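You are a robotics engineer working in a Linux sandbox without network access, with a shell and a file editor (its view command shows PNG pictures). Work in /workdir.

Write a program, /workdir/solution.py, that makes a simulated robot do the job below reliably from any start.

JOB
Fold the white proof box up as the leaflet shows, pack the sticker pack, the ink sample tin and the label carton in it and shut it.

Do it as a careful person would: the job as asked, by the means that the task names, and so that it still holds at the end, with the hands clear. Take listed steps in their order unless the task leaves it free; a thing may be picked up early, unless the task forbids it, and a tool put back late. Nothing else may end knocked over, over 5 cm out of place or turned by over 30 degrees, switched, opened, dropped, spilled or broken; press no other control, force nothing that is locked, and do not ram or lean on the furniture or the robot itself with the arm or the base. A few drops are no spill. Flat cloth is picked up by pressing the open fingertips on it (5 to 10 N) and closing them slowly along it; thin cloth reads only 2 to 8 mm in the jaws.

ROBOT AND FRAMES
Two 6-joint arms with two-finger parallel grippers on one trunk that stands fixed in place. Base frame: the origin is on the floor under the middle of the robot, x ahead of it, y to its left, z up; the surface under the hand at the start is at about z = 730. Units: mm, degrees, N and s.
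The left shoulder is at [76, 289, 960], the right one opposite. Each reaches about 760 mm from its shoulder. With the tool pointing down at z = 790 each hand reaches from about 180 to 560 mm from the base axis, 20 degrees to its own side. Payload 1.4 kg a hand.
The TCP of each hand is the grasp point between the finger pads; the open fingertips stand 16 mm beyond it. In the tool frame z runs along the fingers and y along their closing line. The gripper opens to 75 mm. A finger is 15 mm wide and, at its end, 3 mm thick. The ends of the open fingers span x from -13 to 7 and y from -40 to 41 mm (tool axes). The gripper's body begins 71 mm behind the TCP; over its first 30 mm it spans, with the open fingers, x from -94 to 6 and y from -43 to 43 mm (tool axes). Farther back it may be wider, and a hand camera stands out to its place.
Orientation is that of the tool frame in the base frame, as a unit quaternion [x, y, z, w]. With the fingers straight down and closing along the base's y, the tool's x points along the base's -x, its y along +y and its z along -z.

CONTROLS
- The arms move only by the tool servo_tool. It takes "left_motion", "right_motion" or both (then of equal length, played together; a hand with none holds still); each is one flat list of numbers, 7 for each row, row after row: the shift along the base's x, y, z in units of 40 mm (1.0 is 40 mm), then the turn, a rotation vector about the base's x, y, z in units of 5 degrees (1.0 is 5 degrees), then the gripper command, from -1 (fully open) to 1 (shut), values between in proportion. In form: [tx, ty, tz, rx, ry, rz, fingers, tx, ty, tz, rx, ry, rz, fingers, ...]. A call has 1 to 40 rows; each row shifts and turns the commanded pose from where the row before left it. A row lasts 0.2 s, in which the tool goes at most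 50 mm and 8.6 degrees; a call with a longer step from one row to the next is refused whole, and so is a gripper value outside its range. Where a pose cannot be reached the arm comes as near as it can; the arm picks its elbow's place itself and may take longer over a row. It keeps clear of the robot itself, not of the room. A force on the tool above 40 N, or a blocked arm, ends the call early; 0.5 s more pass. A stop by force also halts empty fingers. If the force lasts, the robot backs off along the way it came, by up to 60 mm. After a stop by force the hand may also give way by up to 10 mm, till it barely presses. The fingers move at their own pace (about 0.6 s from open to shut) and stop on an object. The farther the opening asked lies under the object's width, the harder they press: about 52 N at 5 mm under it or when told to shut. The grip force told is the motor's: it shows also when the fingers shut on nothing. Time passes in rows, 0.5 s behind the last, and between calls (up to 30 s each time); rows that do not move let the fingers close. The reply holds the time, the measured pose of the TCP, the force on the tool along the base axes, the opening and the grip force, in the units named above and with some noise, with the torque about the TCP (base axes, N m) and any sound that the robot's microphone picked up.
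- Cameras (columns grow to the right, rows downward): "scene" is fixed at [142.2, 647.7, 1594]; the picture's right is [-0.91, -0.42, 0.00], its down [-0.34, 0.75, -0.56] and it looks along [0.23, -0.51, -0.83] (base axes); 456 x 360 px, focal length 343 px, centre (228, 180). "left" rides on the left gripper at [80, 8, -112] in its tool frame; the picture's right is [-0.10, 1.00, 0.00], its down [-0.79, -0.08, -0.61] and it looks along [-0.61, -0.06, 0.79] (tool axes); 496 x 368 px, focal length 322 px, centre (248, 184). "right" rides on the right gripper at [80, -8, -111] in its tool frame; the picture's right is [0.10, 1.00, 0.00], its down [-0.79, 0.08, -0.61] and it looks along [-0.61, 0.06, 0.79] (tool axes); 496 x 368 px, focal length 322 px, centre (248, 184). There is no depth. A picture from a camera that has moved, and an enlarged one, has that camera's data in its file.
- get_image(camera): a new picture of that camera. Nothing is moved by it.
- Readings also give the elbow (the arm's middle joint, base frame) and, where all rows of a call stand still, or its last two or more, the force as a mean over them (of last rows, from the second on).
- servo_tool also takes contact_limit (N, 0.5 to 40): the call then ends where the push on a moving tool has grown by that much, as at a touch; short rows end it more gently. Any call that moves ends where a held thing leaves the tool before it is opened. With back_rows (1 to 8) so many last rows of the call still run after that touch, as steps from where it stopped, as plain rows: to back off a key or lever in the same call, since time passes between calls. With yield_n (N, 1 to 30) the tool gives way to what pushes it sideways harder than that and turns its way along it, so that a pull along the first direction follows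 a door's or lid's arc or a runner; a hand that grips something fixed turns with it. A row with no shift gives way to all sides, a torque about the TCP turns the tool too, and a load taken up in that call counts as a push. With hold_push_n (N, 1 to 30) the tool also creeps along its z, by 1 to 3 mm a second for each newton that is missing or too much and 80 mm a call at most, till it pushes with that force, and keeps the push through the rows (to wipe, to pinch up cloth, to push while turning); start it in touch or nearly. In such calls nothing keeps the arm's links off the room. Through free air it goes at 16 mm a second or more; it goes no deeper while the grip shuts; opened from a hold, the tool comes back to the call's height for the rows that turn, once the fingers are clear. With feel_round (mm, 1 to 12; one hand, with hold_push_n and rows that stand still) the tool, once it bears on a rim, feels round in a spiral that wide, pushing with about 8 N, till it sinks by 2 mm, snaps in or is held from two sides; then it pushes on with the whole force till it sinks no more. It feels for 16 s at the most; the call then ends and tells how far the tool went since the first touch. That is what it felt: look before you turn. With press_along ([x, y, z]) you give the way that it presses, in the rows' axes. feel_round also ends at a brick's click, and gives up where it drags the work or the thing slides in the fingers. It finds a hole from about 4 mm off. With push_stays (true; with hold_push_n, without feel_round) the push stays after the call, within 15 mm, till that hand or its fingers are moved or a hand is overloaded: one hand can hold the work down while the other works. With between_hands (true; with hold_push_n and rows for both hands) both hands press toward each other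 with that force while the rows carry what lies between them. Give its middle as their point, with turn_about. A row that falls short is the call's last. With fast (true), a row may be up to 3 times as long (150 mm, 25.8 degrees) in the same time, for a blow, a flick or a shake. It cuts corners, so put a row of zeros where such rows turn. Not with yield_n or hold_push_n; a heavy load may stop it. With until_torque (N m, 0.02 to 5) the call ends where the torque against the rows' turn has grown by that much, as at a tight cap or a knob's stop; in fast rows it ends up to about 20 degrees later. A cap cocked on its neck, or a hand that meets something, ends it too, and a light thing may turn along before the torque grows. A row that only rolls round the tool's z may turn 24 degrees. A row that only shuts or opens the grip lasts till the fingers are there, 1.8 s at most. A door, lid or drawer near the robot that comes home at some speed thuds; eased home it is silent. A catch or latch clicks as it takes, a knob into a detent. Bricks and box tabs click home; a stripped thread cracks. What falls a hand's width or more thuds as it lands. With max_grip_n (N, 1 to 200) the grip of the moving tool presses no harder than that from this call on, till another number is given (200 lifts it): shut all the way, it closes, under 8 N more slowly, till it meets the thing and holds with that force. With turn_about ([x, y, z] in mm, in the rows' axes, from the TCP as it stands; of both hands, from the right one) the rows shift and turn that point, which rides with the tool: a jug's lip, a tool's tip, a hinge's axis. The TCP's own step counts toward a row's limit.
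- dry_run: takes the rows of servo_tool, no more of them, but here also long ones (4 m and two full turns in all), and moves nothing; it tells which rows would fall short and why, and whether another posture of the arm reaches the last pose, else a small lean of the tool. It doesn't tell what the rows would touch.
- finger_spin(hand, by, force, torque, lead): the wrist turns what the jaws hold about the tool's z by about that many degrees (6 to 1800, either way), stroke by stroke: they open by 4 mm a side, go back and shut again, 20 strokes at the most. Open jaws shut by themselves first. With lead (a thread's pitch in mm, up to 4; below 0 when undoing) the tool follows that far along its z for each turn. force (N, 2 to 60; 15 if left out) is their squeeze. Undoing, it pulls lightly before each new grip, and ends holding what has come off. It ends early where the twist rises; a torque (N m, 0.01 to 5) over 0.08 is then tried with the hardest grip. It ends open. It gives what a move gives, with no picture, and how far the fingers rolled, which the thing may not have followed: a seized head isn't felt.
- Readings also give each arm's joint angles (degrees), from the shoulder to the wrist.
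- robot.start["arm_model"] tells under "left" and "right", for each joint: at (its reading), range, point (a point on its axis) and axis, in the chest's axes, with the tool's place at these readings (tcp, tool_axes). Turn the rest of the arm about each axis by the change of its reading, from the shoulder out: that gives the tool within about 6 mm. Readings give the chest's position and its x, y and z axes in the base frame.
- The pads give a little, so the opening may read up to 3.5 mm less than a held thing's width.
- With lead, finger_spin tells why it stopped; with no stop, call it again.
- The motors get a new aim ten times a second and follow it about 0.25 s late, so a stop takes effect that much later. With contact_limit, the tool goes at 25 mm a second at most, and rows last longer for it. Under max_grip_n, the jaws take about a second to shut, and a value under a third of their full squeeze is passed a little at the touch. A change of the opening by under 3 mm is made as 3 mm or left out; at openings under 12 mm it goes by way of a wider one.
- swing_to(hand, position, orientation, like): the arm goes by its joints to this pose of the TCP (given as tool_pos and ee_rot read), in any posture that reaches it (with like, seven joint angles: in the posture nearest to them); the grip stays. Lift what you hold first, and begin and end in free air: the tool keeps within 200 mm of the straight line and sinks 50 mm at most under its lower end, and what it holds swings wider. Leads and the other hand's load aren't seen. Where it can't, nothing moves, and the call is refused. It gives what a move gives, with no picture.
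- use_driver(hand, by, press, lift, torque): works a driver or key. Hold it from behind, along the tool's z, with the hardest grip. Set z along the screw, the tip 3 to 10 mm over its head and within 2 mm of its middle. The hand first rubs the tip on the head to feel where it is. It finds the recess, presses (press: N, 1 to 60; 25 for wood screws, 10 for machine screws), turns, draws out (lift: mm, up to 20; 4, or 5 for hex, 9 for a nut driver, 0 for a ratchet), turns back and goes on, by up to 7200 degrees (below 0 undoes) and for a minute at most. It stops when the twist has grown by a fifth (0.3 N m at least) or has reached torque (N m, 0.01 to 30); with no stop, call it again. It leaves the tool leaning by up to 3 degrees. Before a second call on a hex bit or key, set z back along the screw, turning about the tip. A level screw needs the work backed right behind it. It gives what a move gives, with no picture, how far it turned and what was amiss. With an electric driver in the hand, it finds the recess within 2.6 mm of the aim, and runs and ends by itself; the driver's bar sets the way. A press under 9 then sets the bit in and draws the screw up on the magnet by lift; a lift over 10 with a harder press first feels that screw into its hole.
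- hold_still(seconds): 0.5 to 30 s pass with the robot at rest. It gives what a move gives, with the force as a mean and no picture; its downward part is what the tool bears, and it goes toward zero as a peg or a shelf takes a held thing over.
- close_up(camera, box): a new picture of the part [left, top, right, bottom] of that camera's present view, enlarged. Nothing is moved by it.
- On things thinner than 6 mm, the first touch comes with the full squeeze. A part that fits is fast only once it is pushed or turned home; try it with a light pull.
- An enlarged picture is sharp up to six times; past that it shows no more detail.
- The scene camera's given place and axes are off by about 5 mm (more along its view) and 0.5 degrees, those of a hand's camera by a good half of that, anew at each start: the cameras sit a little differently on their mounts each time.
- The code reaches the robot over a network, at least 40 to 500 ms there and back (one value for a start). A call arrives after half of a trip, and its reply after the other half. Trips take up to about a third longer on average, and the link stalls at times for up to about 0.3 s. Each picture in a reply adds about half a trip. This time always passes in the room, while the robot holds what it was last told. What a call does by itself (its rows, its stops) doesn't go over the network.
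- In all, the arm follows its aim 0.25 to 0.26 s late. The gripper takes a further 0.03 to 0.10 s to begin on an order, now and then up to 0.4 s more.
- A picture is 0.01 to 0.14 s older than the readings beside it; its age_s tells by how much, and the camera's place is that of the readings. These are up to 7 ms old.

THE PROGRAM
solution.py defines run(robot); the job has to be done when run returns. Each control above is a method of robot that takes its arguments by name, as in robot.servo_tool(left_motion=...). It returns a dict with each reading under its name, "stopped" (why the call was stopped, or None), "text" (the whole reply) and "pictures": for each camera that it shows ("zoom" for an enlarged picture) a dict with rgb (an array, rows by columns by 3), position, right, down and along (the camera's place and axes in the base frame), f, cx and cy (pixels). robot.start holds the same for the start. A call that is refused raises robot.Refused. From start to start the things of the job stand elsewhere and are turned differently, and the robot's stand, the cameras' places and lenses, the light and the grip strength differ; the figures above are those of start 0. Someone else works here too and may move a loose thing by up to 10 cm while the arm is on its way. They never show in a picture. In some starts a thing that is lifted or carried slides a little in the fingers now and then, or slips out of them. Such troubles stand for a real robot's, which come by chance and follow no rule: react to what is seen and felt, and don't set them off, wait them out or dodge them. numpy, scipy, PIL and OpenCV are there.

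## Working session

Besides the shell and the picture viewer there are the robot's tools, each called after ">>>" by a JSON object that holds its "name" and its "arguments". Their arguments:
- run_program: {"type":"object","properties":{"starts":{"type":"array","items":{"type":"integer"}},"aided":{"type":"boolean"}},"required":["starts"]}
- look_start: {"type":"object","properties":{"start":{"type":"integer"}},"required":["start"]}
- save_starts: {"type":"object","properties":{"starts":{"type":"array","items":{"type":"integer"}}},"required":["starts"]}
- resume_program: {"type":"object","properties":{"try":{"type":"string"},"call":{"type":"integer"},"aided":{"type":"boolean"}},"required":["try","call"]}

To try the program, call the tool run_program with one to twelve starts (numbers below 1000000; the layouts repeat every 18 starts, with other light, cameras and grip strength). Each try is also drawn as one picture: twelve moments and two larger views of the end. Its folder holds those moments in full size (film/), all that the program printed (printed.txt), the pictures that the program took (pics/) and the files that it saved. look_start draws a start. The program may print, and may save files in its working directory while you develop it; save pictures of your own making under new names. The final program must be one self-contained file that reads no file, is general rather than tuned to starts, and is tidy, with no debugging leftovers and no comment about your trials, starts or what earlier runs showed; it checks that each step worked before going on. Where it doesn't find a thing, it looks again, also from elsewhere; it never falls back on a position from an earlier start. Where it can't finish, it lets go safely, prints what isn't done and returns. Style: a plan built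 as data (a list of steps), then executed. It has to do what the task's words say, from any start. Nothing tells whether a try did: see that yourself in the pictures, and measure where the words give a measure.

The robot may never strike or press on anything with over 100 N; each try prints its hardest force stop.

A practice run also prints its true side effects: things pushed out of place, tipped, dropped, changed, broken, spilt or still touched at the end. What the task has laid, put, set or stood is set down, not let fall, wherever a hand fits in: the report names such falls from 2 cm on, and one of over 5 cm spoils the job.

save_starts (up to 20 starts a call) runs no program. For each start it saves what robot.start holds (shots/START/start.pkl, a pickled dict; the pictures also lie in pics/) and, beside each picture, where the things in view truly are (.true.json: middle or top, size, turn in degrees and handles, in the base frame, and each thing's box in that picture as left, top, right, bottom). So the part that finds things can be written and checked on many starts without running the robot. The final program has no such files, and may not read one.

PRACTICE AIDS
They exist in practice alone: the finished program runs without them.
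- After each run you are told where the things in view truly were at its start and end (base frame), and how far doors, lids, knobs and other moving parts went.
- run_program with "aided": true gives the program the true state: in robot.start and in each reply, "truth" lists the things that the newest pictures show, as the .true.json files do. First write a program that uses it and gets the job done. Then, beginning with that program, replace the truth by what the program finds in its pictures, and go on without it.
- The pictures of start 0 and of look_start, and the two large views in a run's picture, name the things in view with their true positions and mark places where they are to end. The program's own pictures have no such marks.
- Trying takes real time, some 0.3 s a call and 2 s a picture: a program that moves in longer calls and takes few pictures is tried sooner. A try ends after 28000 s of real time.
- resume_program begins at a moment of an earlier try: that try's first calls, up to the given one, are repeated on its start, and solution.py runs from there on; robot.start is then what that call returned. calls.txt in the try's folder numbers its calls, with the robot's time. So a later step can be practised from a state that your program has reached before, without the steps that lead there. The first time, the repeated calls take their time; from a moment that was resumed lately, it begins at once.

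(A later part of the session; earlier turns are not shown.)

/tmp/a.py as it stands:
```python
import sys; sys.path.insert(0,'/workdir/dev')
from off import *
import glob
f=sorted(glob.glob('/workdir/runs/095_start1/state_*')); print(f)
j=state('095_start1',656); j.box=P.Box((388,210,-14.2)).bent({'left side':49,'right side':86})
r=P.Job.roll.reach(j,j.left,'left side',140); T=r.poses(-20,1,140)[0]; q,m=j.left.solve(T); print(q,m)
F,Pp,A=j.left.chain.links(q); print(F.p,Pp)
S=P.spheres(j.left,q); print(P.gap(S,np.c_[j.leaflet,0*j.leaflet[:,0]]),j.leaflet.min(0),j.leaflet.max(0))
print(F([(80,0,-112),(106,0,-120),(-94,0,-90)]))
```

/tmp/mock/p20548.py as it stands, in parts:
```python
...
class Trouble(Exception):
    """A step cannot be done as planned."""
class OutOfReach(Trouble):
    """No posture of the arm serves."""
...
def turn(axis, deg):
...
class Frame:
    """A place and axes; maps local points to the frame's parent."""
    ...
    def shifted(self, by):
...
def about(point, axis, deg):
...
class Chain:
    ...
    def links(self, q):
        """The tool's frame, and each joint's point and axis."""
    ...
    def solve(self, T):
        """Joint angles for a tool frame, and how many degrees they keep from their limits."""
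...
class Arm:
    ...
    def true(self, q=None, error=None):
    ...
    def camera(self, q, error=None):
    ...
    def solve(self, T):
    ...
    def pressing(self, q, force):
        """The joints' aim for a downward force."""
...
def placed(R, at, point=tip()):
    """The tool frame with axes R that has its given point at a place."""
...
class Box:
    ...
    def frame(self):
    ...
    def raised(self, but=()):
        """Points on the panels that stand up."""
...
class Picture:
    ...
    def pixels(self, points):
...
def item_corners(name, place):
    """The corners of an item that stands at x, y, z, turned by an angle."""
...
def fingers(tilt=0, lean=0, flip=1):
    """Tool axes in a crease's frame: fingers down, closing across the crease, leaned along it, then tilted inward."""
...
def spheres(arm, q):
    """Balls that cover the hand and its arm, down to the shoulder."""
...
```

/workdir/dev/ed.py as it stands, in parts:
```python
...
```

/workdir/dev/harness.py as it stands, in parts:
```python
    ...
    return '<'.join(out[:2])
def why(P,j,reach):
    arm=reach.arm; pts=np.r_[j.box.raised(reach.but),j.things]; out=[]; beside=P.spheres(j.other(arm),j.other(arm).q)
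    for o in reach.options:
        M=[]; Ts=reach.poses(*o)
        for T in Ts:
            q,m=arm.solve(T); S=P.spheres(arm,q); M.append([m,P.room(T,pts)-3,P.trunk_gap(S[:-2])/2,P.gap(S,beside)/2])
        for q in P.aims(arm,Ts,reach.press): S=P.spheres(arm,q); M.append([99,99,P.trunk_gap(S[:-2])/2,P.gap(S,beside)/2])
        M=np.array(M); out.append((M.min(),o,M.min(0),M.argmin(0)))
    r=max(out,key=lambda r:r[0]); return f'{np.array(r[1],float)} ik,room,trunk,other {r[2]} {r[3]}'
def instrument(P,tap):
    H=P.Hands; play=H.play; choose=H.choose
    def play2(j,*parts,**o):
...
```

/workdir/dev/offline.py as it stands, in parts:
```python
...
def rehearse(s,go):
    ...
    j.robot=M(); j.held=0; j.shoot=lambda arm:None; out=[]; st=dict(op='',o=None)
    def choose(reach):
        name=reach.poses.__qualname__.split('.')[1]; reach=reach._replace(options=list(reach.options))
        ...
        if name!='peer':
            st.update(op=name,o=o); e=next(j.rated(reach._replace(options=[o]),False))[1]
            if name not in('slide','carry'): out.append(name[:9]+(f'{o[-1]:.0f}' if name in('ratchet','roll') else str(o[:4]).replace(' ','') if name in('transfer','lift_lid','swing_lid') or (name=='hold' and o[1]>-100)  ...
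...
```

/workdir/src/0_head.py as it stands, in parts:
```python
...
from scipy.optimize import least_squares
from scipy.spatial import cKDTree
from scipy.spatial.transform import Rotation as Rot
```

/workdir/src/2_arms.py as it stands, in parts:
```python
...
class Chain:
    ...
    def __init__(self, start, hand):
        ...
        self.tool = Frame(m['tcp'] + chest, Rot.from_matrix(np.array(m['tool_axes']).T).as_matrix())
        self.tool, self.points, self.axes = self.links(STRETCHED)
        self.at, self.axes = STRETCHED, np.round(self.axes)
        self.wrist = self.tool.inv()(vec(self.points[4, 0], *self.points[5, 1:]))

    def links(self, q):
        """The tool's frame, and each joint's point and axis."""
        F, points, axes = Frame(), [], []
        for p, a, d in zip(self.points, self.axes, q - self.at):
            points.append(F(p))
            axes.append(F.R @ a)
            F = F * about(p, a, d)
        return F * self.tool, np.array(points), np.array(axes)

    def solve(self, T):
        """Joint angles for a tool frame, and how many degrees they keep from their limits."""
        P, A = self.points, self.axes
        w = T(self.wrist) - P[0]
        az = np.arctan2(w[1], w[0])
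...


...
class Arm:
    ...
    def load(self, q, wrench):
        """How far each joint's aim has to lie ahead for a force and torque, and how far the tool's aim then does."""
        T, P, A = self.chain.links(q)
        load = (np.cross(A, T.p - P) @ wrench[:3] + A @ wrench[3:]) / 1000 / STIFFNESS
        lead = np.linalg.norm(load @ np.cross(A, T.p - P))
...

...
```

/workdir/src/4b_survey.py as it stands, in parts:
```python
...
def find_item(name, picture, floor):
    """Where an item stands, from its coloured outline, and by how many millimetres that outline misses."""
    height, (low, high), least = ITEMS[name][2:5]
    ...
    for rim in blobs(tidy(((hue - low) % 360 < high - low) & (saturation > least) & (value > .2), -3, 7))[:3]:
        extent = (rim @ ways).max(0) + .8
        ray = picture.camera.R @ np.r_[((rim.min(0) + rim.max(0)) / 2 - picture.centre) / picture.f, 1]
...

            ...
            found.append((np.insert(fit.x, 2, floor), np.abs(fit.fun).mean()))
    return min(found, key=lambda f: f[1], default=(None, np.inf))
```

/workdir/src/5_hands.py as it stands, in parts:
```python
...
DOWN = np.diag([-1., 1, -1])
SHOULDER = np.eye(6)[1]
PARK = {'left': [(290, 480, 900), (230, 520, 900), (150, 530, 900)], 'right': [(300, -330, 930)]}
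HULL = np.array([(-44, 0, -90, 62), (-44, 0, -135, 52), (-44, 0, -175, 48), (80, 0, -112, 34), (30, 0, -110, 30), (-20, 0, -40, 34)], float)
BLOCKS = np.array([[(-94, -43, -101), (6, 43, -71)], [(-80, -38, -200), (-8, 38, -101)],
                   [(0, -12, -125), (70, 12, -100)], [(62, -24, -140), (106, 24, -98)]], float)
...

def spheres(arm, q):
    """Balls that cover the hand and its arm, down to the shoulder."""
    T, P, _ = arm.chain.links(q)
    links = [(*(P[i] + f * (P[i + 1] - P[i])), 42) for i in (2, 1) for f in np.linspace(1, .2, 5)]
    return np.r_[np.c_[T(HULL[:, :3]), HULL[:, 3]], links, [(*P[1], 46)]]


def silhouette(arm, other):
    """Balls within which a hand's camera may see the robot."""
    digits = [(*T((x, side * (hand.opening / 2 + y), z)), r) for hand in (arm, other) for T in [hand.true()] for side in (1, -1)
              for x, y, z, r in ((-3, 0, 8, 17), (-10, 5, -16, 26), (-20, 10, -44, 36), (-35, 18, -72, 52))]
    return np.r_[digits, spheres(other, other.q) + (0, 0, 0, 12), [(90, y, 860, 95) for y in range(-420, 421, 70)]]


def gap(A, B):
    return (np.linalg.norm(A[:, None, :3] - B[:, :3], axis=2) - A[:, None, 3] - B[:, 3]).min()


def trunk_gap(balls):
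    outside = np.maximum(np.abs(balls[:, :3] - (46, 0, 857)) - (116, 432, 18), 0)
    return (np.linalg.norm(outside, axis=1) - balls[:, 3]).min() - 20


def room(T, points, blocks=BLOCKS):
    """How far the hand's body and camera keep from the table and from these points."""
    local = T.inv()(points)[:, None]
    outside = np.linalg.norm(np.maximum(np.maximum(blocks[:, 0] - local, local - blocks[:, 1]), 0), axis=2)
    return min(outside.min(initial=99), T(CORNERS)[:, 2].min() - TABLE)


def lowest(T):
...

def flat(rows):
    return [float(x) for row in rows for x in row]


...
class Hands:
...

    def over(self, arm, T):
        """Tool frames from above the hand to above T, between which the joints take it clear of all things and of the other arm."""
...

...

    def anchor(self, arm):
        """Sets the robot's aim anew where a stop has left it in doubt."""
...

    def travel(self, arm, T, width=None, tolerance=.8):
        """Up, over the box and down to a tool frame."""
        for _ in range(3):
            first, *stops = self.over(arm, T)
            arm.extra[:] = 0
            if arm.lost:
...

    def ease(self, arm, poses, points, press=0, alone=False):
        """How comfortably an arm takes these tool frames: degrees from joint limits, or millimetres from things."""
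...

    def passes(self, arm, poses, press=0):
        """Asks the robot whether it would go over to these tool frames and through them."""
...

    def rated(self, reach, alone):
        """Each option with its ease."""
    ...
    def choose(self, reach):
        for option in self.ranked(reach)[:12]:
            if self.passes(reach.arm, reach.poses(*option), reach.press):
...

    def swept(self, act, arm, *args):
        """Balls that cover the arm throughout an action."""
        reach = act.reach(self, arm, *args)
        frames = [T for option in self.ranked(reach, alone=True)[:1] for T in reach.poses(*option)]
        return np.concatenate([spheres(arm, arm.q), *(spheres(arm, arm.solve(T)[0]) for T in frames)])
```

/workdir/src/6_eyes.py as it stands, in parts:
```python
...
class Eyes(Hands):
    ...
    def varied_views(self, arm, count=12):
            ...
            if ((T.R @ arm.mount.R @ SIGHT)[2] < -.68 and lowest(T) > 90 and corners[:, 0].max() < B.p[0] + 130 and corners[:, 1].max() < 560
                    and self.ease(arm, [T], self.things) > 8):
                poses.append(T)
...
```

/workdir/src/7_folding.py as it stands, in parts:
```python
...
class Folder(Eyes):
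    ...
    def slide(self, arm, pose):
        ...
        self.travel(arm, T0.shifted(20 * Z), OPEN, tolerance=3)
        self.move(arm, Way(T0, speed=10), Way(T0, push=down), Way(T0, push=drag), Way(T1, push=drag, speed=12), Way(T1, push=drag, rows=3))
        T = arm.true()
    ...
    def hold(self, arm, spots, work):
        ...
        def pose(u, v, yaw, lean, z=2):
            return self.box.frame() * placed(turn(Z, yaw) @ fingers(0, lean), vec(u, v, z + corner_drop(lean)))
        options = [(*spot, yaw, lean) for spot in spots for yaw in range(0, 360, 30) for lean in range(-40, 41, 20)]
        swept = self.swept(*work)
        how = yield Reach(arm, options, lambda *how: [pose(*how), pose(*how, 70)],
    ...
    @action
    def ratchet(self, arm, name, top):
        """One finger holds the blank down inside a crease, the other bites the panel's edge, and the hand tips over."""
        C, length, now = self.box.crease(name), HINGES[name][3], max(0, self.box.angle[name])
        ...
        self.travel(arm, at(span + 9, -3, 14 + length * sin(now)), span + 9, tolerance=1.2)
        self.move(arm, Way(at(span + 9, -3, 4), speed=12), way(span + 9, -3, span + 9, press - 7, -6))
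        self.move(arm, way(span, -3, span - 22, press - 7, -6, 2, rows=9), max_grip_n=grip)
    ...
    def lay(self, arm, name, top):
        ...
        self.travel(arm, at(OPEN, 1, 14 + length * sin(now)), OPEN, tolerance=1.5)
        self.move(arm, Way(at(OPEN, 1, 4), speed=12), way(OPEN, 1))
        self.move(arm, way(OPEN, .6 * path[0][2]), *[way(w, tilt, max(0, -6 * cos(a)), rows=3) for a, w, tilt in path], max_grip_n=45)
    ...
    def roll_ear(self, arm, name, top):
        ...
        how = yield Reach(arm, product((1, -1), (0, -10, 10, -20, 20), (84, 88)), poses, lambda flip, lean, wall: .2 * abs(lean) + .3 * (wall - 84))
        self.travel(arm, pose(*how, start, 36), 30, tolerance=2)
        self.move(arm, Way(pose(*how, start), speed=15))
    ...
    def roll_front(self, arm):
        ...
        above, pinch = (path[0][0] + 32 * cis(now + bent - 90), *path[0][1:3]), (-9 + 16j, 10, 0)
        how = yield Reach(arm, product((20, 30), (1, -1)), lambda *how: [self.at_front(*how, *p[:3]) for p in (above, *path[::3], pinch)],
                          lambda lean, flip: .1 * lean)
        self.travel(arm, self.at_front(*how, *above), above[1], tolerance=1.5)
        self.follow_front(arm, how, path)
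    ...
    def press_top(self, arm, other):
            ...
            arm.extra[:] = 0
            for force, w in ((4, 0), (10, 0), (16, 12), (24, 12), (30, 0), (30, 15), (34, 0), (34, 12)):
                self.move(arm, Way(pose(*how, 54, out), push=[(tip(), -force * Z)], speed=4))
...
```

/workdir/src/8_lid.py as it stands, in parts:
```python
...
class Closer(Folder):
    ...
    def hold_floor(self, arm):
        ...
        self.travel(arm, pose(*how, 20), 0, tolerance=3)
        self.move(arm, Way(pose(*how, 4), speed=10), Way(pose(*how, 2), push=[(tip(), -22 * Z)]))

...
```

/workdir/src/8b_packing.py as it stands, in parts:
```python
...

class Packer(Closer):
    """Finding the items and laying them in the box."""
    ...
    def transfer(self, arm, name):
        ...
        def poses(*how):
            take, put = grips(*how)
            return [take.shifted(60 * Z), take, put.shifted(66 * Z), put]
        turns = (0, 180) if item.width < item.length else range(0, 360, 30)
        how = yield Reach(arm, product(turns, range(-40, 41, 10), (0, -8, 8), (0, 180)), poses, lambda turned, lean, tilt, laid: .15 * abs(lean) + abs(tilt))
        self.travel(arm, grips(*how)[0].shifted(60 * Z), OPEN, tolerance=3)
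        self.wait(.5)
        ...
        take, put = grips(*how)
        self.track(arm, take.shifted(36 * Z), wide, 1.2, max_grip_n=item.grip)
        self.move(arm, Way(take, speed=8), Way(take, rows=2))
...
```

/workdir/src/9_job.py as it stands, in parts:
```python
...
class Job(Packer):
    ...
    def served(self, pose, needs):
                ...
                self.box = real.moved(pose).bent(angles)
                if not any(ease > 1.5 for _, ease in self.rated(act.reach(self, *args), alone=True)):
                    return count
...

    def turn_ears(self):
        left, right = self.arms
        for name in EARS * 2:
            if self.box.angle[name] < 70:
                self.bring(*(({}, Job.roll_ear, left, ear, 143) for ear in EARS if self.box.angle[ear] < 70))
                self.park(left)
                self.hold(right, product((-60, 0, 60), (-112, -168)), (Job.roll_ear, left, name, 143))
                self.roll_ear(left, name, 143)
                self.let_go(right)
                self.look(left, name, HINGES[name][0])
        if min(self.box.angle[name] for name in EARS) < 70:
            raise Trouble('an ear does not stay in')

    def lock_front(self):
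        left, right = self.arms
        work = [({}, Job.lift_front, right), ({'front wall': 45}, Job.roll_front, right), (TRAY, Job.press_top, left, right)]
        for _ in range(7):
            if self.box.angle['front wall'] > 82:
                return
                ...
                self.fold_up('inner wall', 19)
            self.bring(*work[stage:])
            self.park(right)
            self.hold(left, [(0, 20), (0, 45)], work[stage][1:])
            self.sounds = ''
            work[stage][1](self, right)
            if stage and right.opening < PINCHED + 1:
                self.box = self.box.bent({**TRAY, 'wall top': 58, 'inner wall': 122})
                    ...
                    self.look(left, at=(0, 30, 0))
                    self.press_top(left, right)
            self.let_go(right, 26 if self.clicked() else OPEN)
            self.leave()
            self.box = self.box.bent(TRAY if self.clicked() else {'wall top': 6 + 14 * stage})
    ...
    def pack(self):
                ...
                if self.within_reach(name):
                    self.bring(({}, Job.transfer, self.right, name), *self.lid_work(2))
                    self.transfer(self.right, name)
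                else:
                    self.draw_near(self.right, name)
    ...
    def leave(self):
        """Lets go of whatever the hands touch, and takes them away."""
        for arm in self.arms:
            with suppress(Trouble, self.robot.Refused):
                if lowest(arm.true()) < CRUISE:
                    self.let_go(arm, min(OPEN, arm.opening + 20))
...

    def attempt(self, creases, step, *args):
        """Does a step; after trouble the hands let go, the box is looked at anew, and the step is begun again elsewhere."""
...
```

```bash
cd /workdir && cp -r src dev/old/src_100 && cat > /tmp/e.py <<'EOF'
import sys; sys.path.insert(0,'/workdir/dev')
from ed import *
between('2','    def links(self, q):','    def solve(self, T):','''    def links(self, q):
        """The tool's frame, each joint's point, and the turn of the link that it carries."""
        F, points, turns = Frame(), [], []
        for p, a, d in zip(self.points, self.axes, q - self.at):
            points.append(F(p))
            F = F * about(p, a, d)
            turns.append(F.R)
        return F * self.tool, np.array(points), np.array(turns)

    def turned_axes(self, turns):
        return np.einsum('nij,nj->ni', turns, self.axes)

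''')
sub('2','''        self.tool, self.points, self.axes = self.links(STRETCHED)
        self.at, self.axes = STRETCHED, np.round(self.axes)''','''        self.tool, self.points, turns = self.links(STRETCHED)
        self.at, self.axes = STRETCHED, np.round(self.turned_axes(turns))''')
sub('2','''        T, P, A = self.chain.links(q)
''','''        T, P, turns = self.chain.links(q)
        A = self.chain.turned_axes(turns)
''')
between('5','SHOULDER = ','PARK = ','''INWARD, FORWARD = np.eye(6)[:2]     # turns of the two joints at the shoulder
''')
between('5','HULL = ','BLOCKS = ','''BALLS = np.array([      # what the robot keeps clear of itself: link, middle and radius; the hand's in the tool frame
    (5, -3, 0, 0, 20), (5, -20, 0, -45, 24), *((5, x, y, -64, 14) for x in (-86, -44, -2) for y in (-55, 55)), (5, -92, 0, -92, 15),
    (5, 88, 0, -122, 16), (5, 45, 0, -120, 14), (5, -44, 0, -110, 28), (5, -45, 0, -158, 33),
    (4, 5, 0, -25, 33), (4, 3, 0, 29, 35), (3, 52, 0, 67, 33), (3, 20, 0, 5, 47), (3, 0, 0, 0, 48),
    (2, 205, 0, 65, 39), (2, 160, 0, 57, 37), (2, 115, 0, 57, 38), (2, 61, 0, 46, 50), (2, 0, 0, 0, 52),
    *((1, 0, 0, z, 46) for z in (200, 150, 100, 50, 0)), (0, 0, 0, -10, 50)])
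HAND, LIMB, UPPER = BALLS[:, 0] == 5, np.isin(BALLS[:, 0], (2, 3, 4)), BALLS[:, 0] < 2
NOBODY = np.zeros((0, 4))
''')
between('5','def spheres(arm, q):','def room(','''def spheres(arm, q):
    """Balls that cover the hand and its arm."""
    T, points, turns = arm.chain.links(q)
    points[5], turns[5] = T.p, T.R
    return np.c_[points[BALLS[:, 0]] + np.einsum('nij,nj->ni', turns[BALLS[:, 0]], BALLS[:, 1:4]), BALLS[:, 4]]


def occupied(arm):
    """The same where the arm is, and where it aims."""
    return np.r_[spheres(arm, arm.q), spheres(arm, arm.chain.solve(arm.command)[0])]


def silhouette(arm, other):
    """Balls within which a hand's camera may see the robot."""
    digits = [(*T((x, side * (hand.opening / 2 + y), z)), r) for hand in (arm, other) for T in [hand.true()] for side in (1, -1)
              for x, y, z, r in ((-3, 0, 8, 17), (-10, 5, -16, 26), (-20, 10, -44, 36), (-35, 18, -72, 52))]
    return np.r_[digits, spheres(other, other.q) + (0, 0, 0, 30), [(90, y, 860, 95) for y in range(-420, 421, 70)]]


def gap(A, B):
    return (cdist(A[:, :3], B[:, :3]) - A[:, 3:] - B[:, 3:].sum(1)).min(initial=999)


def body_gap(balls):
    """How far an arm keeps from the trunk, and its hand from its own shoulder."""
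    outside = np.maximum(np.abs(balls[~UPPER, :3] - (64, 0, 830)) - (100, 426, 34), 0)
    return min((np.linalg.norm(outside, axis=1) - balls[~UPPER, 3]).min() - 8, gap(balls[HAND], balls[UPPER]))


''')
sub('0','from scipy.spatial import cKDTree\n','from scipy.spatial import cKDTree\nfrom scipy.spatial.distance import cdist\n')
sub('5','''def flat(rows):''','''def touch(T):
    """Ways that bring the fingertips into light touch at a tool frame, so that they do not skid once they press."""
    return Way(T.shifted(-5 * Z), speed=10), Way(rows=2)


def flat(rows):''')
between('5','    def over(self, arm, T):','    def anchor(','''    def over(self, arm, T, margin=0):
        """Tool frames from above the hand to above T, between which the joints take it clear of all things and of the other arm."""
        points, beside = np.r_[self.box.raised(), self.things], occupied(self.other(arm))

        def clearance(q):
            F, balls = arm.true(q), spheres(arm, q)
            return min(lowest(F) - CRUISE + 20, room(F, points, WITH_FINGERS), min(gap(balls, beside), self.elbow_room(balls, points)) - margin)
        for height, lift, away in sorted(product(range(CRUISE, 200, 40), range(0, 33, 8), (0, 12, 24)), key=lambda way: np.dot(way, (1, 6, 4))):
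            q0, q1 = (arm.solve(risen(arm, F, height - lowest(F)))[0] for F in (arm.true(), T))
            detour = -lift * FORWARD - away * INWARD
            stops = [q0, q0 + detour, q1 + detour, q1] if lift or away else [q0, q1]
            ends = [(q, clearance(q)) for q in (q0, q1)]
            path = [q for a, b in zip(stops, stops[1:]) for q in np.linspace(a, b, 2 + int(np.abs(b - a).max() / 4))]
            if all(clearance(q) > min(12, *(free + np.linalg.norm(q - end) - 2 for end, free in ends)) for q in path):
                return [arm.true(q) for q in stops]
        raise OutOfReach(f'the {arm.hand} hand finds no free way')

''')
sub('5','''        for _ in range(3):
            first, *stops = self.over(arm, T)
''','''        for margin in (0, 0, 15, 30):
            first, *stops = self.over(arm, T, margin)
''')
between('5','    def ease(self','    def passes(','''    def elbow_room(self, balls, points):
        """How far an arm keeps from the robot's body and the wall, and its wrist and forearm from these points."""
        return min(body_gap(balls), self.wall - (balls[:, 1] + balls[:, 3]).max(), gap(balls[LIMB], points))

    def ease(self, arm, poses, points, beside, press=0):
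        """How comfortably an arm takes these tool frames: degrees from joint limits, or millimetres from things and from these balls."""
        worst, postures = 12, []
        for T in poses:
            q, margin = arm.solve(T)
            x, _, z = T(tip())
            worst = min(worst, margin, x - self.edge + 12 if z < TABLE + 7 else 99)
            if worst < 0:
                return worst - 20
            postures.append(q)
        worst = min(worst, *(room(T, points) - 3 for T in poses))
        for i, q in enumerate(postures + aims(arm, poses, press)):
            if worst > 0:
                balls = spheres(arm, q)
                worst = min(worst, self.elbow_room(balls, points if i < len(poses) else NOBODY) / 2, gap(balls, beside) / 2 - 2)
        return worst

''')
between('5','    def rated(self','    def choose(','''    def rated(self, reach, beside):
        """Each option with its ease."""
        points = np.r_[self.box.raised(reach.but), self.things]
        return ((option, self.ease(reach.arm, reach.poses(*option), points, beside, reach.press)) for option in reach.options)

    def feasible(self, reach, beside=NOBODY):
        return any(ease > 1.5 for _, ease in self.rated(reach, beside))

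    def ranked(self, reach, beside):
        """The options whose tool frames can be taken, the best first."""
        costs = {option: reach.cost(*option) - ease + 6 * self.failed.count(option) for option, ease in self.rated(reach, beside) if ease > .5}
        return sorted(costs, key=costs.get)

''')
sub('5','self.ranked(reach)[:12]','self.ranked(reach, occupied(self.other(reach.arm)))[:12]')
between('5','    def swept(',None,'''    def swept(self, act, arm, *args):
        """For each of the best ways to do an action, balls that cover the arm throughout it."""
        reach = act.reach(self, arm, *args)
        return [np.concatenate([spheres(arm, arm.solve(T)[0]) for T in reach.poses(*option)]) for option in self.ranked(reach, NOBODY)[:3]]
''')
sub('6','self.ease(arm, [T], self.things) > 8','self.ease(arm, [T], self.things, occupied(self.other(arm))) > 8')
sub('9','if not any(ease > 1.5 for _, ease in self.rated(act.reach(self, *args), alone=True)):','if not self.feasible(act.reach(self, *args)):')
# folding
sub('7','self.move(arm, Way(T0, speed=10), Way(T0, push=down),','self.move(arm, *touch(T0), Way(T0, push=down),')
between('7','        options = [(*spot, yaw, lean) for spot','    @action\n    def ratchet','''
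        @lru_cache(maxsize=None)
        def clearances(*how):
            q = arm.solve(pose(*how))[0]
            balls = np.r_[spheres(arm, q), spheres(arm, arm.pressing(q, 16))]
            return [gap(balls, other) for other in swept]
        swept, backed = self.swept(*work), [spot for spot in spots if self.box.frame()((*spot, 0))[0] > self.edge + 15]
        options = ((*spot, *how) for spot in backed for how in product(range(0, 360, 30), range(-40, 41, 20)))
        options = (how for how in options if arm.solve(pose(*how))[1] > 0 and max(clearances(*how), default=0) > 12)
        how = yield Reach(arm, options, lambda *how: [pose(*how), pose(*how, 70)],
                          lambda *how: .05 * abs(how[3]) - .4 * max(min(60, free) - 12 * i for i, free in enumerate(clearances(*how))), press=16)
        self.travel(arm, pose(*how, 15), 0, tolerance=3)
        self.move(arm, *touch(pose(*how)), Way(pose(*how), push=[(tip(), -16 * Z)]))

''')
sub('7','''            return self.box.frame() * placed(turn(Z, yaw) @ fingers(0, lean), vec(u, v, z + corner_drop(lean)))

''','''            return self.box.frame() * placed(turn(Z, yaw) @ fingers(0, lean), vec(u, v, z + corner_drop(lean)))

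''')
sub('7','self.move(arm, Way(at(span + 9, -3, 4), speed=12), way(','self.move(arm, *touch(at(span + 9, -3)), way(')
sub('7','self.move(arm, Way(at(OPEN, 1, 4), speed=12), way(OPEN, 1))','self.move(arm, *touch(at(OPEN, 1)), way(OPEN, 1))')
sub('7','self.travel(arm, pose(*how, start, 36), 30, tolerance=2)','self.travel(arm, pose(*how, start, 36), 38, tolerance=2)')
sub('7','''        how = yield Reach(arm, product((20, 30), (1, -1)), lambda *how: [self.at_front(*how, *p[:3]) for p in (above, *path[::3], pinch)],
                          lambda lean, flip: .1 * lean)
''','''
        def leaves_room(how):
            q, margin = arm.solve(self.at_front(*how, *pinch))
            return margin > 0 and self.feasible(Folder.press_top.reach(self, self.other(arm), arm), spheres(arm, q) + (0, 0, 0, 4))
        how = yield Reach(arm, filter(leaves_room, product((20, 30), (1, -1))),
                          lambda *how: [self.at_front(*how, *p[:3]) for p in (above, *path[::3], pinch)], lambda lean, flip: .1 * lean)
''')
sub('7','((4, 0), (10, 0), (16, 12), (24, 12), (30, 0), (30, 15), (34, 0), (34, 12))','((4, 0), (10, 0), (16, 12), (24, 15), (28, 0), (30, 15), (34, 0), (34, 12))')
sub('8','self.move(arm, Way(pose(*how, 4), speed=10), Way(pose(*how, 2), push','self.move(arm, *touch(pose(*how, 2)), Way(pose(*how, 2), push')
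# job
between('9','    def turn_ears(self):','    def lock_front(','''    def turn_ears(self):
        left, right = self.arms
        holds = {name: (right, list(product((-60, 0, 60), (-112, -168))), (Job.roll_ear, left, name, 143)) for name in EARS}
        self.look(left, *EARS)
        for name in EARS * 2:
            if self.box.angle[name] < 70:
                self.bring(*(({}, Job.hold, *holds[ear]) for ear in sorted(EARS, key=name.__ne__) if self.box.angle[ear] < 70))
                self.park(left)
                self.hold(*holds[name])
                self.roll_ear(left, name, 143)
                self.park(left)
                self.let_go(right)
                self.park(right)
                self.look(left, name, HINGES[name][0])
        if min(self.box.angle[name] for name in EARS) < 70:
            raise Trouble('an ear does not stay in')

''')
sub('9','''        work = [({}, Job.lift_front, right), ({'front wall': 45}, Job.roll_front, right), (TRAY, Job.press_top, left, right)]
''','''        work, spots = [Job.lift_front, Job.roll_front], [(0, 20), (0, 45)]
        holds = [(angles, Job.hold, left, spots, (act, right)) for angles, act in zip(({}, {'front wall': 45}), work)]
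''')
sub('9','''            self.bring(*work[stage:])
            self.park(right)
            self.hold(left, [(0, 20), (0, 45)], work[stage][1:])
            self.sounds = ''
            work[stage][1](self, right)
''','''            self.bring(*holds[stage:])
            self.park(right)
            self.hold(*holds[stage][2:])
            self.sounds = ''
            work[stage](self, right)
''')
sub('9','''                    self.press_top(left, right)
''','''                    self.press_top(left, right)
                self.park(left)
''')
sub('9','''*self.lid_work(2))
''','''*self.lid_work(2))
                    self.park(self.left)
''')
between('9','        for arm in self.arms:\n            with suppress(Trouble, self.robot.Refused):\n                if lowest','    def attempt(','''        for arm in sorted(self.arms, key=lambda arm: -lowest(arm.true())) * 2:
            with suppress(Trouble, self.robot.Refused):
                if lowest(arm.true()) < CRUISE - 10:
                    self.let_go(arm, min(OPEN, arm.opening + 20))
                self.park(arm)

''')
# packing
sub('8b','return [take.shifted(60 * Z), take, put.shifted(66 * Z), put]','return [backed(take, 70), take.shifted(60 * Z), take, put.shifted(66 * Z), put]')
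sub('8b','self.travel(arm, grips(*how)[0].shifted(60 * Z), OPEN, tolerance=3)','self.travel(arm, backed(grips(*how)[0], 70), OPEN, tolerance=3)')
sub('8b','self.track(arm, take.shifted(36 * Z), wide','self.track(arm, backed(take, 44), wide')
sub('8b','''class Packer''','''def backed(T, by):
    return T.shifted(-by * T.R[:, 2])


class Packer''')
between('4b','        extent = (rim @ ways)','    return min(found','''        extent, ends = (rim @ ways).max(0) + .8, rim[(rim @ ways).argmax(0)]
        plain = picture.clear[ends[:, 1], ends[:, 0]] > 0
        ray = picture.camera.R @ np.r_[((rim.min(0) + rim.max(0)) / 2 - picture.centre) / picture.f, 1]
        depth = (floor + height / 2 - picture.camera.p[2]) / min(ray[2], -.1)

        def misfit(x):
            beyond = ((picture.pixels(item_corners(name, (*x[:2], floor, x[2]))) @ ways).max(0) - extent) * depth / picture.f
            return np.where(plain, beyond, np.minimum(beyond, 0))
        for yaw in (0, 45, 90, 135) if len(rim) > 50 and plain.mean() > .55 else ():
            fit = least_squares(misfit, np.r_[(picture.camera.p + depth * ray)[:2], yaw], loss='soft_l1')
            found.append((np.insert(fit.x, 2, floor), np.abs(fit.fun).sum() / plain.sum()))
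''')
sub('4b','and by how many millimetres that outline misses."""','and by how many millimetres that outline misses where it is in plain view."""')
# harness
h='/workdir/dev/harness.py'
between(h,'def why(','def instrument','''def why(P,j,reach):
    arm=reach.arm; pts=np.r_[j.box.raised(reach.but),j.things]; out=[]; beside=P.occupied(j.other(arm))
    for o in reach.options:
        M=[]; Ts=reach.poses(*o)
        for T in Ts:
            q,m=arm.solve(T); S=P.spheres(arm,q); M.append([m,P.room(T,pts)-3,j.elbow_room(S,pts)/2,P.gap(S,beside)/2-2])
        for q in P.aims(arm,Ts,reach.press): S=P.spheres(arm,q); M.append([99,99,j.elbow_room(S,P.NOBODY)/2,P.gap(S,beside)/2-2])
        M=np.array(M); out.append((M.min(),o,M.min(0),M.argmin(0)))
    if not out: return 'no options'
    r=max(out,key=lambda r:r[0]); return f'{np.array(r[1],float)} ik,room,trunk,other {r[2]} {r[3]}'
''')
sub(h,'reach._replace(options=[o]),False))','reach._replace(options=[o]),P.occupied(j.other(arm))))')
EOF
python3 /tmp/e.py && python3 /tmp/a.py 2>&1 | tail -3; cat dev/offline.py; grep -n "trunk_gap\|HULL\|SHOULDER\|alone" src/* dev/mock.py dev/offline.py
```

```text
[[377.7 147.  819.8]
 [375.3 120.5 825.3]
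 [415.5 317.5 804.4]]
"""offline rehearsal from a surveyed state: perfect arms, modelled folds"""
import sys,os; sys.path.insert(0,'/workdir/dev')
import glob,pickle,runpy,numpy as np,time
os.makedirs('/tmp/mock',exist_ok=True); os.chdir('/tmp/mock')
import harness
code='\n\n'.join(open(f).read() for f in sorted(glob.glob('/workdir/src/[0-9]*.py'))); path=f'/tmp/mock/p{os.getpid()}.py'; open(path,'w').write(code)
P=harness.load(path)
def rehearse(s,go):
    f=sorted(glob.glob(f'/workdir/dev/states/{s}.pkl'))[0]
    d,truth=pickle.load(open(f,'rb')); j=P.Job.__new__(P.Job); vars(j).update(dict(failed=[],shunned=[],chosen=None),**d); j.list_things()
    class M:
        class Refused(Exception): pass
        def servo_tool(s,**k):
            out=dict(stopped=None,text='heard: click',time=0)
            for a in j.arms:
                h=a.hand
                for r in np.reshape(k.get(h+'_motion',[]),(-1,7)): assert np.linalg.norm(r[:3])*40<=50 and np.linalg.norm(r[3:6])*5<=8.6 and abs(r[6])<=1,r
                q=a.goal; T=a.chain.links(q)[0]
                out.update({h+'_tool_pos':T.p,h+'_ee_rot':P.Rot.from_matrix(T.R).as_quat(),h+'_joint angles':np.insert(q,2,0),h+'_contact_force':[0,0,0],h+'_gripper_width':max(a.width,j.held),h+'_wrist_torque':[0,0,0],h+'_gripper_force':0})
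            return out
        def swing_to(s,**k): return s.servo_tool()
        def dry_run(s,**k): return dict(text='',stopped=None)
        def hold_still(s,seconds): return s.servo_tool()
    j.robot=M(); j.held=0; j.shoot=lambda arm:None; out=[]; st=dict(op='',o=None)
    def choose(reach):
        name=reach.poses.__qualname__.split('.')[1]; reach=reach._replace(options=list(reach.options))
        try: o=P.Hands.choose(j,reach)
        except P.Trouble: out.append(f'WHY {name} '+harness.why(P,j,reach)); raise
        if name!='peer':
            st.update(op=name,o=o); e=next(j.rated(reach._replace(options=[o]),False))[1]
            if name not in('slide','carry'): out.append(name[:9]+(f'{o[-1]:.0f}' if name in('ratchet','roll') else str(o[:4]).replace(' ','') if name in('transfer','lift_lid','swing_lid') or (name=='hold' and o[1]>-100) else '')+(f'!{e:.0f}' if e<3 else ''))
        return o
    j.choose=choose
    def look(arm,*loose,at=(0,0,0),farther=0):
        [j.peer(arm,j.box.frame()(at),v[0]+farther,*v[1:]) for v in P.VIEWS[:1+bool(loose)]]; op,o=st['op'],st['o']; A={}
        if op in('slide','carry'): out.append(op[0]+'>%s%.0f,%.0f,%.0f'%(arm.hand[0],*j.box.pose))
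        elif op=='ratchet':
            n=loose[0]; L=P.HINGES[n][3]; f=L*P.cis(j.box.angle[n])+8; t=np.angle(f,True)+o[-1]; A={n:.59*(t+np.degrees(np.arcsin(8*P.sin(t)/L)))}
        elif op=='roll': A={loose[0]:.59*o[-1]}
        elif op=='lay': A={loose[0]:87}
        elif op=='roll_ear': A={loose[0]:83}
        elif op in('press_top','roll_front'): A={k:90 for k in('front wall','wall top','inner wall','left side','right side','left front ear','right front ear')}
        j.box=j.box.bent(A); st['op']=''
    j.look=look; j.glance=lambda arm:None
    def sight_lid(arm,angle): j.peer(arm,j.box.frame()((0,-50,70)),400,15,-20); j.box=j.box.bent({'lid':angle})
    j.sight_lid=sight_lid
    def spot(name,picture,most=0): j.held=P.ITEMS[name].width; j.list_things(); return True
    j.spot_item=spot
    t=time.time()
    try: go(j)
    except Exception as e:
        import traceback; out.append(repr(e)+str([f.line[:90] for f in traceback.extract_tb(e.__traceback__)[2:] if f.name not in ("do","move","play","rows","<dictcomp>")][-2:]) if isinstance(e,P.Trouble) else traceback.format_exc()[-700:])
    print(s,'edge%.0f'%j.edge,*out,'%.0fs'%(time.time()-t),flush=True)
if __name__=='__main__':
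    def go(j):
        for what,*how in P.PLAN[1:]: j.attempt(*how)
    for s in sys.argv[1:]: rehearse(int(s),go)
```

```bash
cd /workdir && python3 - <<'EOF'
import sys; sys.path.insert(0,'/workdir/dev')
from ed import *
o='/workdir/dev/offline.py'
sub(o,'reach._replace(options=[o]),False))','reach._replace(options=[o]),P.occupied(j.other(reach.arm))))')
sub(o,"        elif op=='lay'","        elif op=='lift_front': A={'front wall':47}\n        elif op=='lay'")
sub(o,"if name not in('slide','carry'):","if name not in('slide','carry','hold'):")
EOF
ls dev/states; (timeout 560 python3 dev/offline.py 13 3 4 9 14 16 > /tmp/o1.txt 2>&1 &  timeout 560 python3 dev/offline.py 0 1 2 5 7 8 > /tmp/o2.txt 2>&1; wait); cat /tmp/o1.txt /tmp/o2.txt | cut -c1-900
```

```text
10.pkl
11.pkl
12.pkl
13.pkl
14.pkl
15.pkl
16.pkl
6.pkl
9.pkl
13 edge190 s>l320,60,-11 ratchet52 ratchet52 roll140 lay c>l380,80,0 ratchet46 ratchet40 ratchet40 roll134 lay c>l380,140,-8 roll_ear roll_ear roll_ear roll_ear ratchet46 lift_fron roll_fron press_top ratchet46 ratchet46 roll131 lay ratchet52 ratchet52 roll152!1 ratchet52 ratchet52 roll104 c>l380,100,0 hold_floo lift_lid(-1,0) hold_floo swing_lid(40,) transfer(0,-20,0,0) transfer(330,-30,0,0) transfer(0,-10,0,0) hold_fron lower_lid press_lid 97s
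Traceback (most recent call last):
  File "/workdir/dev/offline.py", line 58, in <module>
    for s in sys.argv[1:]: rehearse(int(s),go)
                           ~~~~~~~~^^^^^^^^^^^
  File "/workdir/dev/offline.py", line 9, in rehearse
    f=sorted(glob.glob(f'/workdir/dev/states/{s}.pkl'))[0]
      ~~~~~~~~~~~~~~~~~~~~~~~~~~~~~~~~~~~~~~~~~~~~~~~~~^^^
IndexError: list index out of range
Traceback (most recent call last):
  File "/workdir/dev/offline.py", line 58, in <module>
    for s in sys.argv[1:]: rehearse(int(s),go)
                           ~~~~~~~~^^^^^^^^^^^
  File "/workdir/dev/offline.py", line 9, in rehearse
    f=sorted(glob.glob(f'/workdir/dev/states/{s}.pkl'))[0]
      ~~~~~~~~~~~~~~~~~~~~~~~~~~~~~~~~~~~~~~~~~~~~~~~~~^^^
IndexError: list index out of range
```

```bash
cd /workdir && for s in 0 1 2 3 4 5 7 8 9 12 14 16; do f=$(ls runs/095_start$s/state_*.pkl | sed 's/.*state_//; s/.pkl//' | sort -n | head -1); cp runs/095_start$s/state_$f.pkl dev/states/$s.pkl; done; (timeout 570 python3 dev/offline.py 3 4 9 14 16 > /tmp/o1.txt 2>&1 &  timeout 570 python3 dev/offline.py 0 1 2 5 7 8 > /tmp/o2.txt 2>&1; wait); cat /tmp/o1.txt /tmp/o2.txt | sed 's/ratchet/R/g; s/roll_ear/E/g; s/hold_floo //g; s/transfer/T/g' | cut -c1-900
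```

```text
Once more, since the left hand does not reach
3 edge358 s>l420,280,-33 R52 R52 roll148 R46!2 R46!1 roll131 lay c>l440,220,0 E E E E R46 lift_fron c>l440,220,-8 roll_fron press_top c>l520,0,15 R40 R40 R40 roll131!1 WHY lay [-20.   1.] ik,room,trunk,other [  0.4  51.8  56.4 192.1] [2 2 0 0] c>l480,0,15 lay R52 R52 roll152 R52 R52 roll104 c>l460,0,8 lift_lid(-1,-15) swing_lid(40,) T(0,-10,0,0) T(330,-20,0,0) T(180,-30,0,0) hold_fron lower_lid press_lid 158s
4 edge298 s>l380,160,-9 R52 R52 roll148 c>l400,160,-15 R46 R46 roll131 lay c>l420,160,-8 E E E E R46 lift_fron roll_fron press_top R40 R40 R40 roll131 lay c>l400,160,0 R52 R52 roll152 R52 R52 roll104 c>l360,120,-8 lift_lid(-1,0) swing_lid(35,) T(240,-30,8,0) T(0,-20,0,0) draw_near draw_near T(0,-30,0,0) hold_fron lower_lid press_lid 39s
9 edge304 s>l380,280,-15 R52 R52 roll148!2 c>l400,280,-22 R40 R46 roll128 lay c>l400,260,-15 E E E E R46 c>l400,240,-8 lift_fron c>l400,240,0 roll_fron press_top R40 R40 R40 roll128!3 lay!1 c>l400,200,15 R52 R52 roll146 c>l400,180,15 R52 R52 roll104 c>l400,120,15 lift_lid(-1,0) swing_lid(40,) T(0,-20,0,0) T(60,-30,0,0) T(0,-20,0,0) hold_fron lower_lid press_lid 32s
14 edge308 s>l380,260,-13 R52 R52 roll148 c>l420,260,-22 R40 R40 R40 roll128 lay c>l440,260,-15 E E E E R46 c>l420,240,-8 lift_fron roll_fron!1 press_top c>l520,200,30 R40 R40 R40 roll128 lay c>l520,200,38 R52 R52 roll152 R52 R52 roll104 c>l420,100,8 lift_lid(-1,0) swing_lid(40,) T(180,-20,0,0) T(0,-30,0,0)!2 T(180,-20,8,0) hold_fron lower_lid press_lid 50s
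16 edge301 s>l380,260,-12 R52 R52 roll148 c>l400,260,-22 R40 R40 R40 roll131 lay c>l420,260,-15 E E E E R46 c>l420,240,-8 lift_fron roll_fron!1 press_top c>l500,160,22 R40 R40 R40 roll128 lay c>l500,160,30 R52 R52 roll152 R52 R52 roll104 c>l420,100,8 lift_lid(-1,0) swing_lid(40,) T(0,-20,0,0) T(330,-30,0,0)!2 T(0,-40,0,0) hold_fron lower_lid press_lid 46s
0 edge208 R52 R52 roll148 R52 R52 roll137 lay c>l420,200,-8 E E E E R46 lift_fron roll_fron press_top c>l400,200,-8 R40 R46!1 roll128 lay c>l380,200,0 R52 R52 roll152!3 c>l380,180,-8 R52 R52 roll104 c>l380,120,0 lift_lid(-1,0) swing_lid(40,) T(0,-20,0,0) T(0,-30,0,0)!1 T(0,-20,0,0) hold_fron lower_lid press_lid 66s
1 edge188 R52 R52 roll143 c>l400,180,-8 R46 R46 roll131 lay E E E E R46 lift_fron roll_fron press_top R40 R40 R40 roll128 lay c>l380,180,0 R52 R52 roll152 R52 R52 roll104 c>l360,120,-8 lift_lid(-1,0) swing_lid(35,) T(0,10,0,180) T(30,20,0,180) T(0,-10,0,0) hold_fron lower_lid press_lid 29s
2 edge139 R52 R46 roll137 lay c>l380,140,-22 R46 R40 R40 roll131 lay c>l400,140,-15 E E E E R46 lift_fron roll_fron press_top R46!1 R46!1 roll134!1 lay!3 c>l380,140,0 R52 R52 roll149 R52 R52 roll104 c>l360,120,-8 lift_lid(-1,0) swing_lid(35,) T(0,10,0,180) T(90,20,0,180) T(0,-10,0,0) hold_fron lower_lid press_lid 35s
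5 edge206 s>l340,160,-24 R52 R52 roll148 c>l380,180,-22 R40 R40 R40 roll128 lay c>l400,180,-15 E E E E R46 lift_fron roll_fron press_top c>l380,180,-8 R46 R46 roll128 lay c>l360,180,0 R52 R52 roll152!2 R52 R52 roll104 c>l360,120,0 lift_lid(-1,0) swing_lid(40,) T(0,10,0,180) T(150,-30,0,0) T(0,-10,0,0) hold_fron lower_lid press_lid 33s
7 edge188 s>l340,100,-11 R52 R52 roll143 c>l360,100,-22 R46 R40 R40 roll131 lay c>l380,120,-8 E E E E!2 R46 lift_fron roll_fron press_top R40 R40 R40 roll131 lay R52 R52 roll152!1 R52 R52 roll104 lift_lid(-1,0) swing_lid(40,)!3 T(0,-30,0,0) T(30,20,0,180) T(180,-20,0,0) hold_fron lower_lid press_lid 44s
8 edge148 s>l360,280,5 R52 R52 roll140 lay c>l380,280,8 R46 R40 R40 roll131 lay c>l380,200,-8 E E E E R46 lift_fron roll_fron press_top R40 R40 R40 roll128 lay c>l360,200,0 R52 R52 roll152 c>l360,180,0 R52 R52 roll104 c>l360,120,0 lift_lid(-1,0) swing_lid(40,) T(0,20,0,180) T(60,-30,0,0) T(180,-10,0,0) hold_fron lower_lid press_lid 77s
```

```bash
cd /workdir && cat > dev/x_all.py <<'EOF'
def run(robot): drive(P,robot,go)
def go(j,tap):
    settle,let_go=Job.settle,Job.let_go
    def where(j):
        B=j.box.frame().inv(); l,r=j.arms
        return f"{B(l.true()(tip(-1,l.opening)))[1:]}{B(l.true()(tip(1,l.opening)))[1:]} R{B(r.true()(tip()))[1:]} lid{j.box.angle['lid']:.0f}"
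    def settle2(j,arm,*p,**k):
        settle(j,arm,*p,**k)
        if k.get('gain')==.6: truth(j,tap,j.right,where(j),'BW LID FL')
    def let_go2(j,arm,*p):
        if sys._getframe(1).f_code.co_name in('lock_front','press_top') and arm is j.left and j.box.angle['front wall']>30: truth(j,tap,j.right,f'w{j.right.opening} c{j.sounds.count("click")}','FW WT IW LS LFE RFE')
        let_go(j,arm,*p)
    Job.settle,Job.let_go=settle2,let_go2
    steps(P,j,tap,0)
EOF
python3 build.py dev/x_all.py
```

```text
(no output)
```

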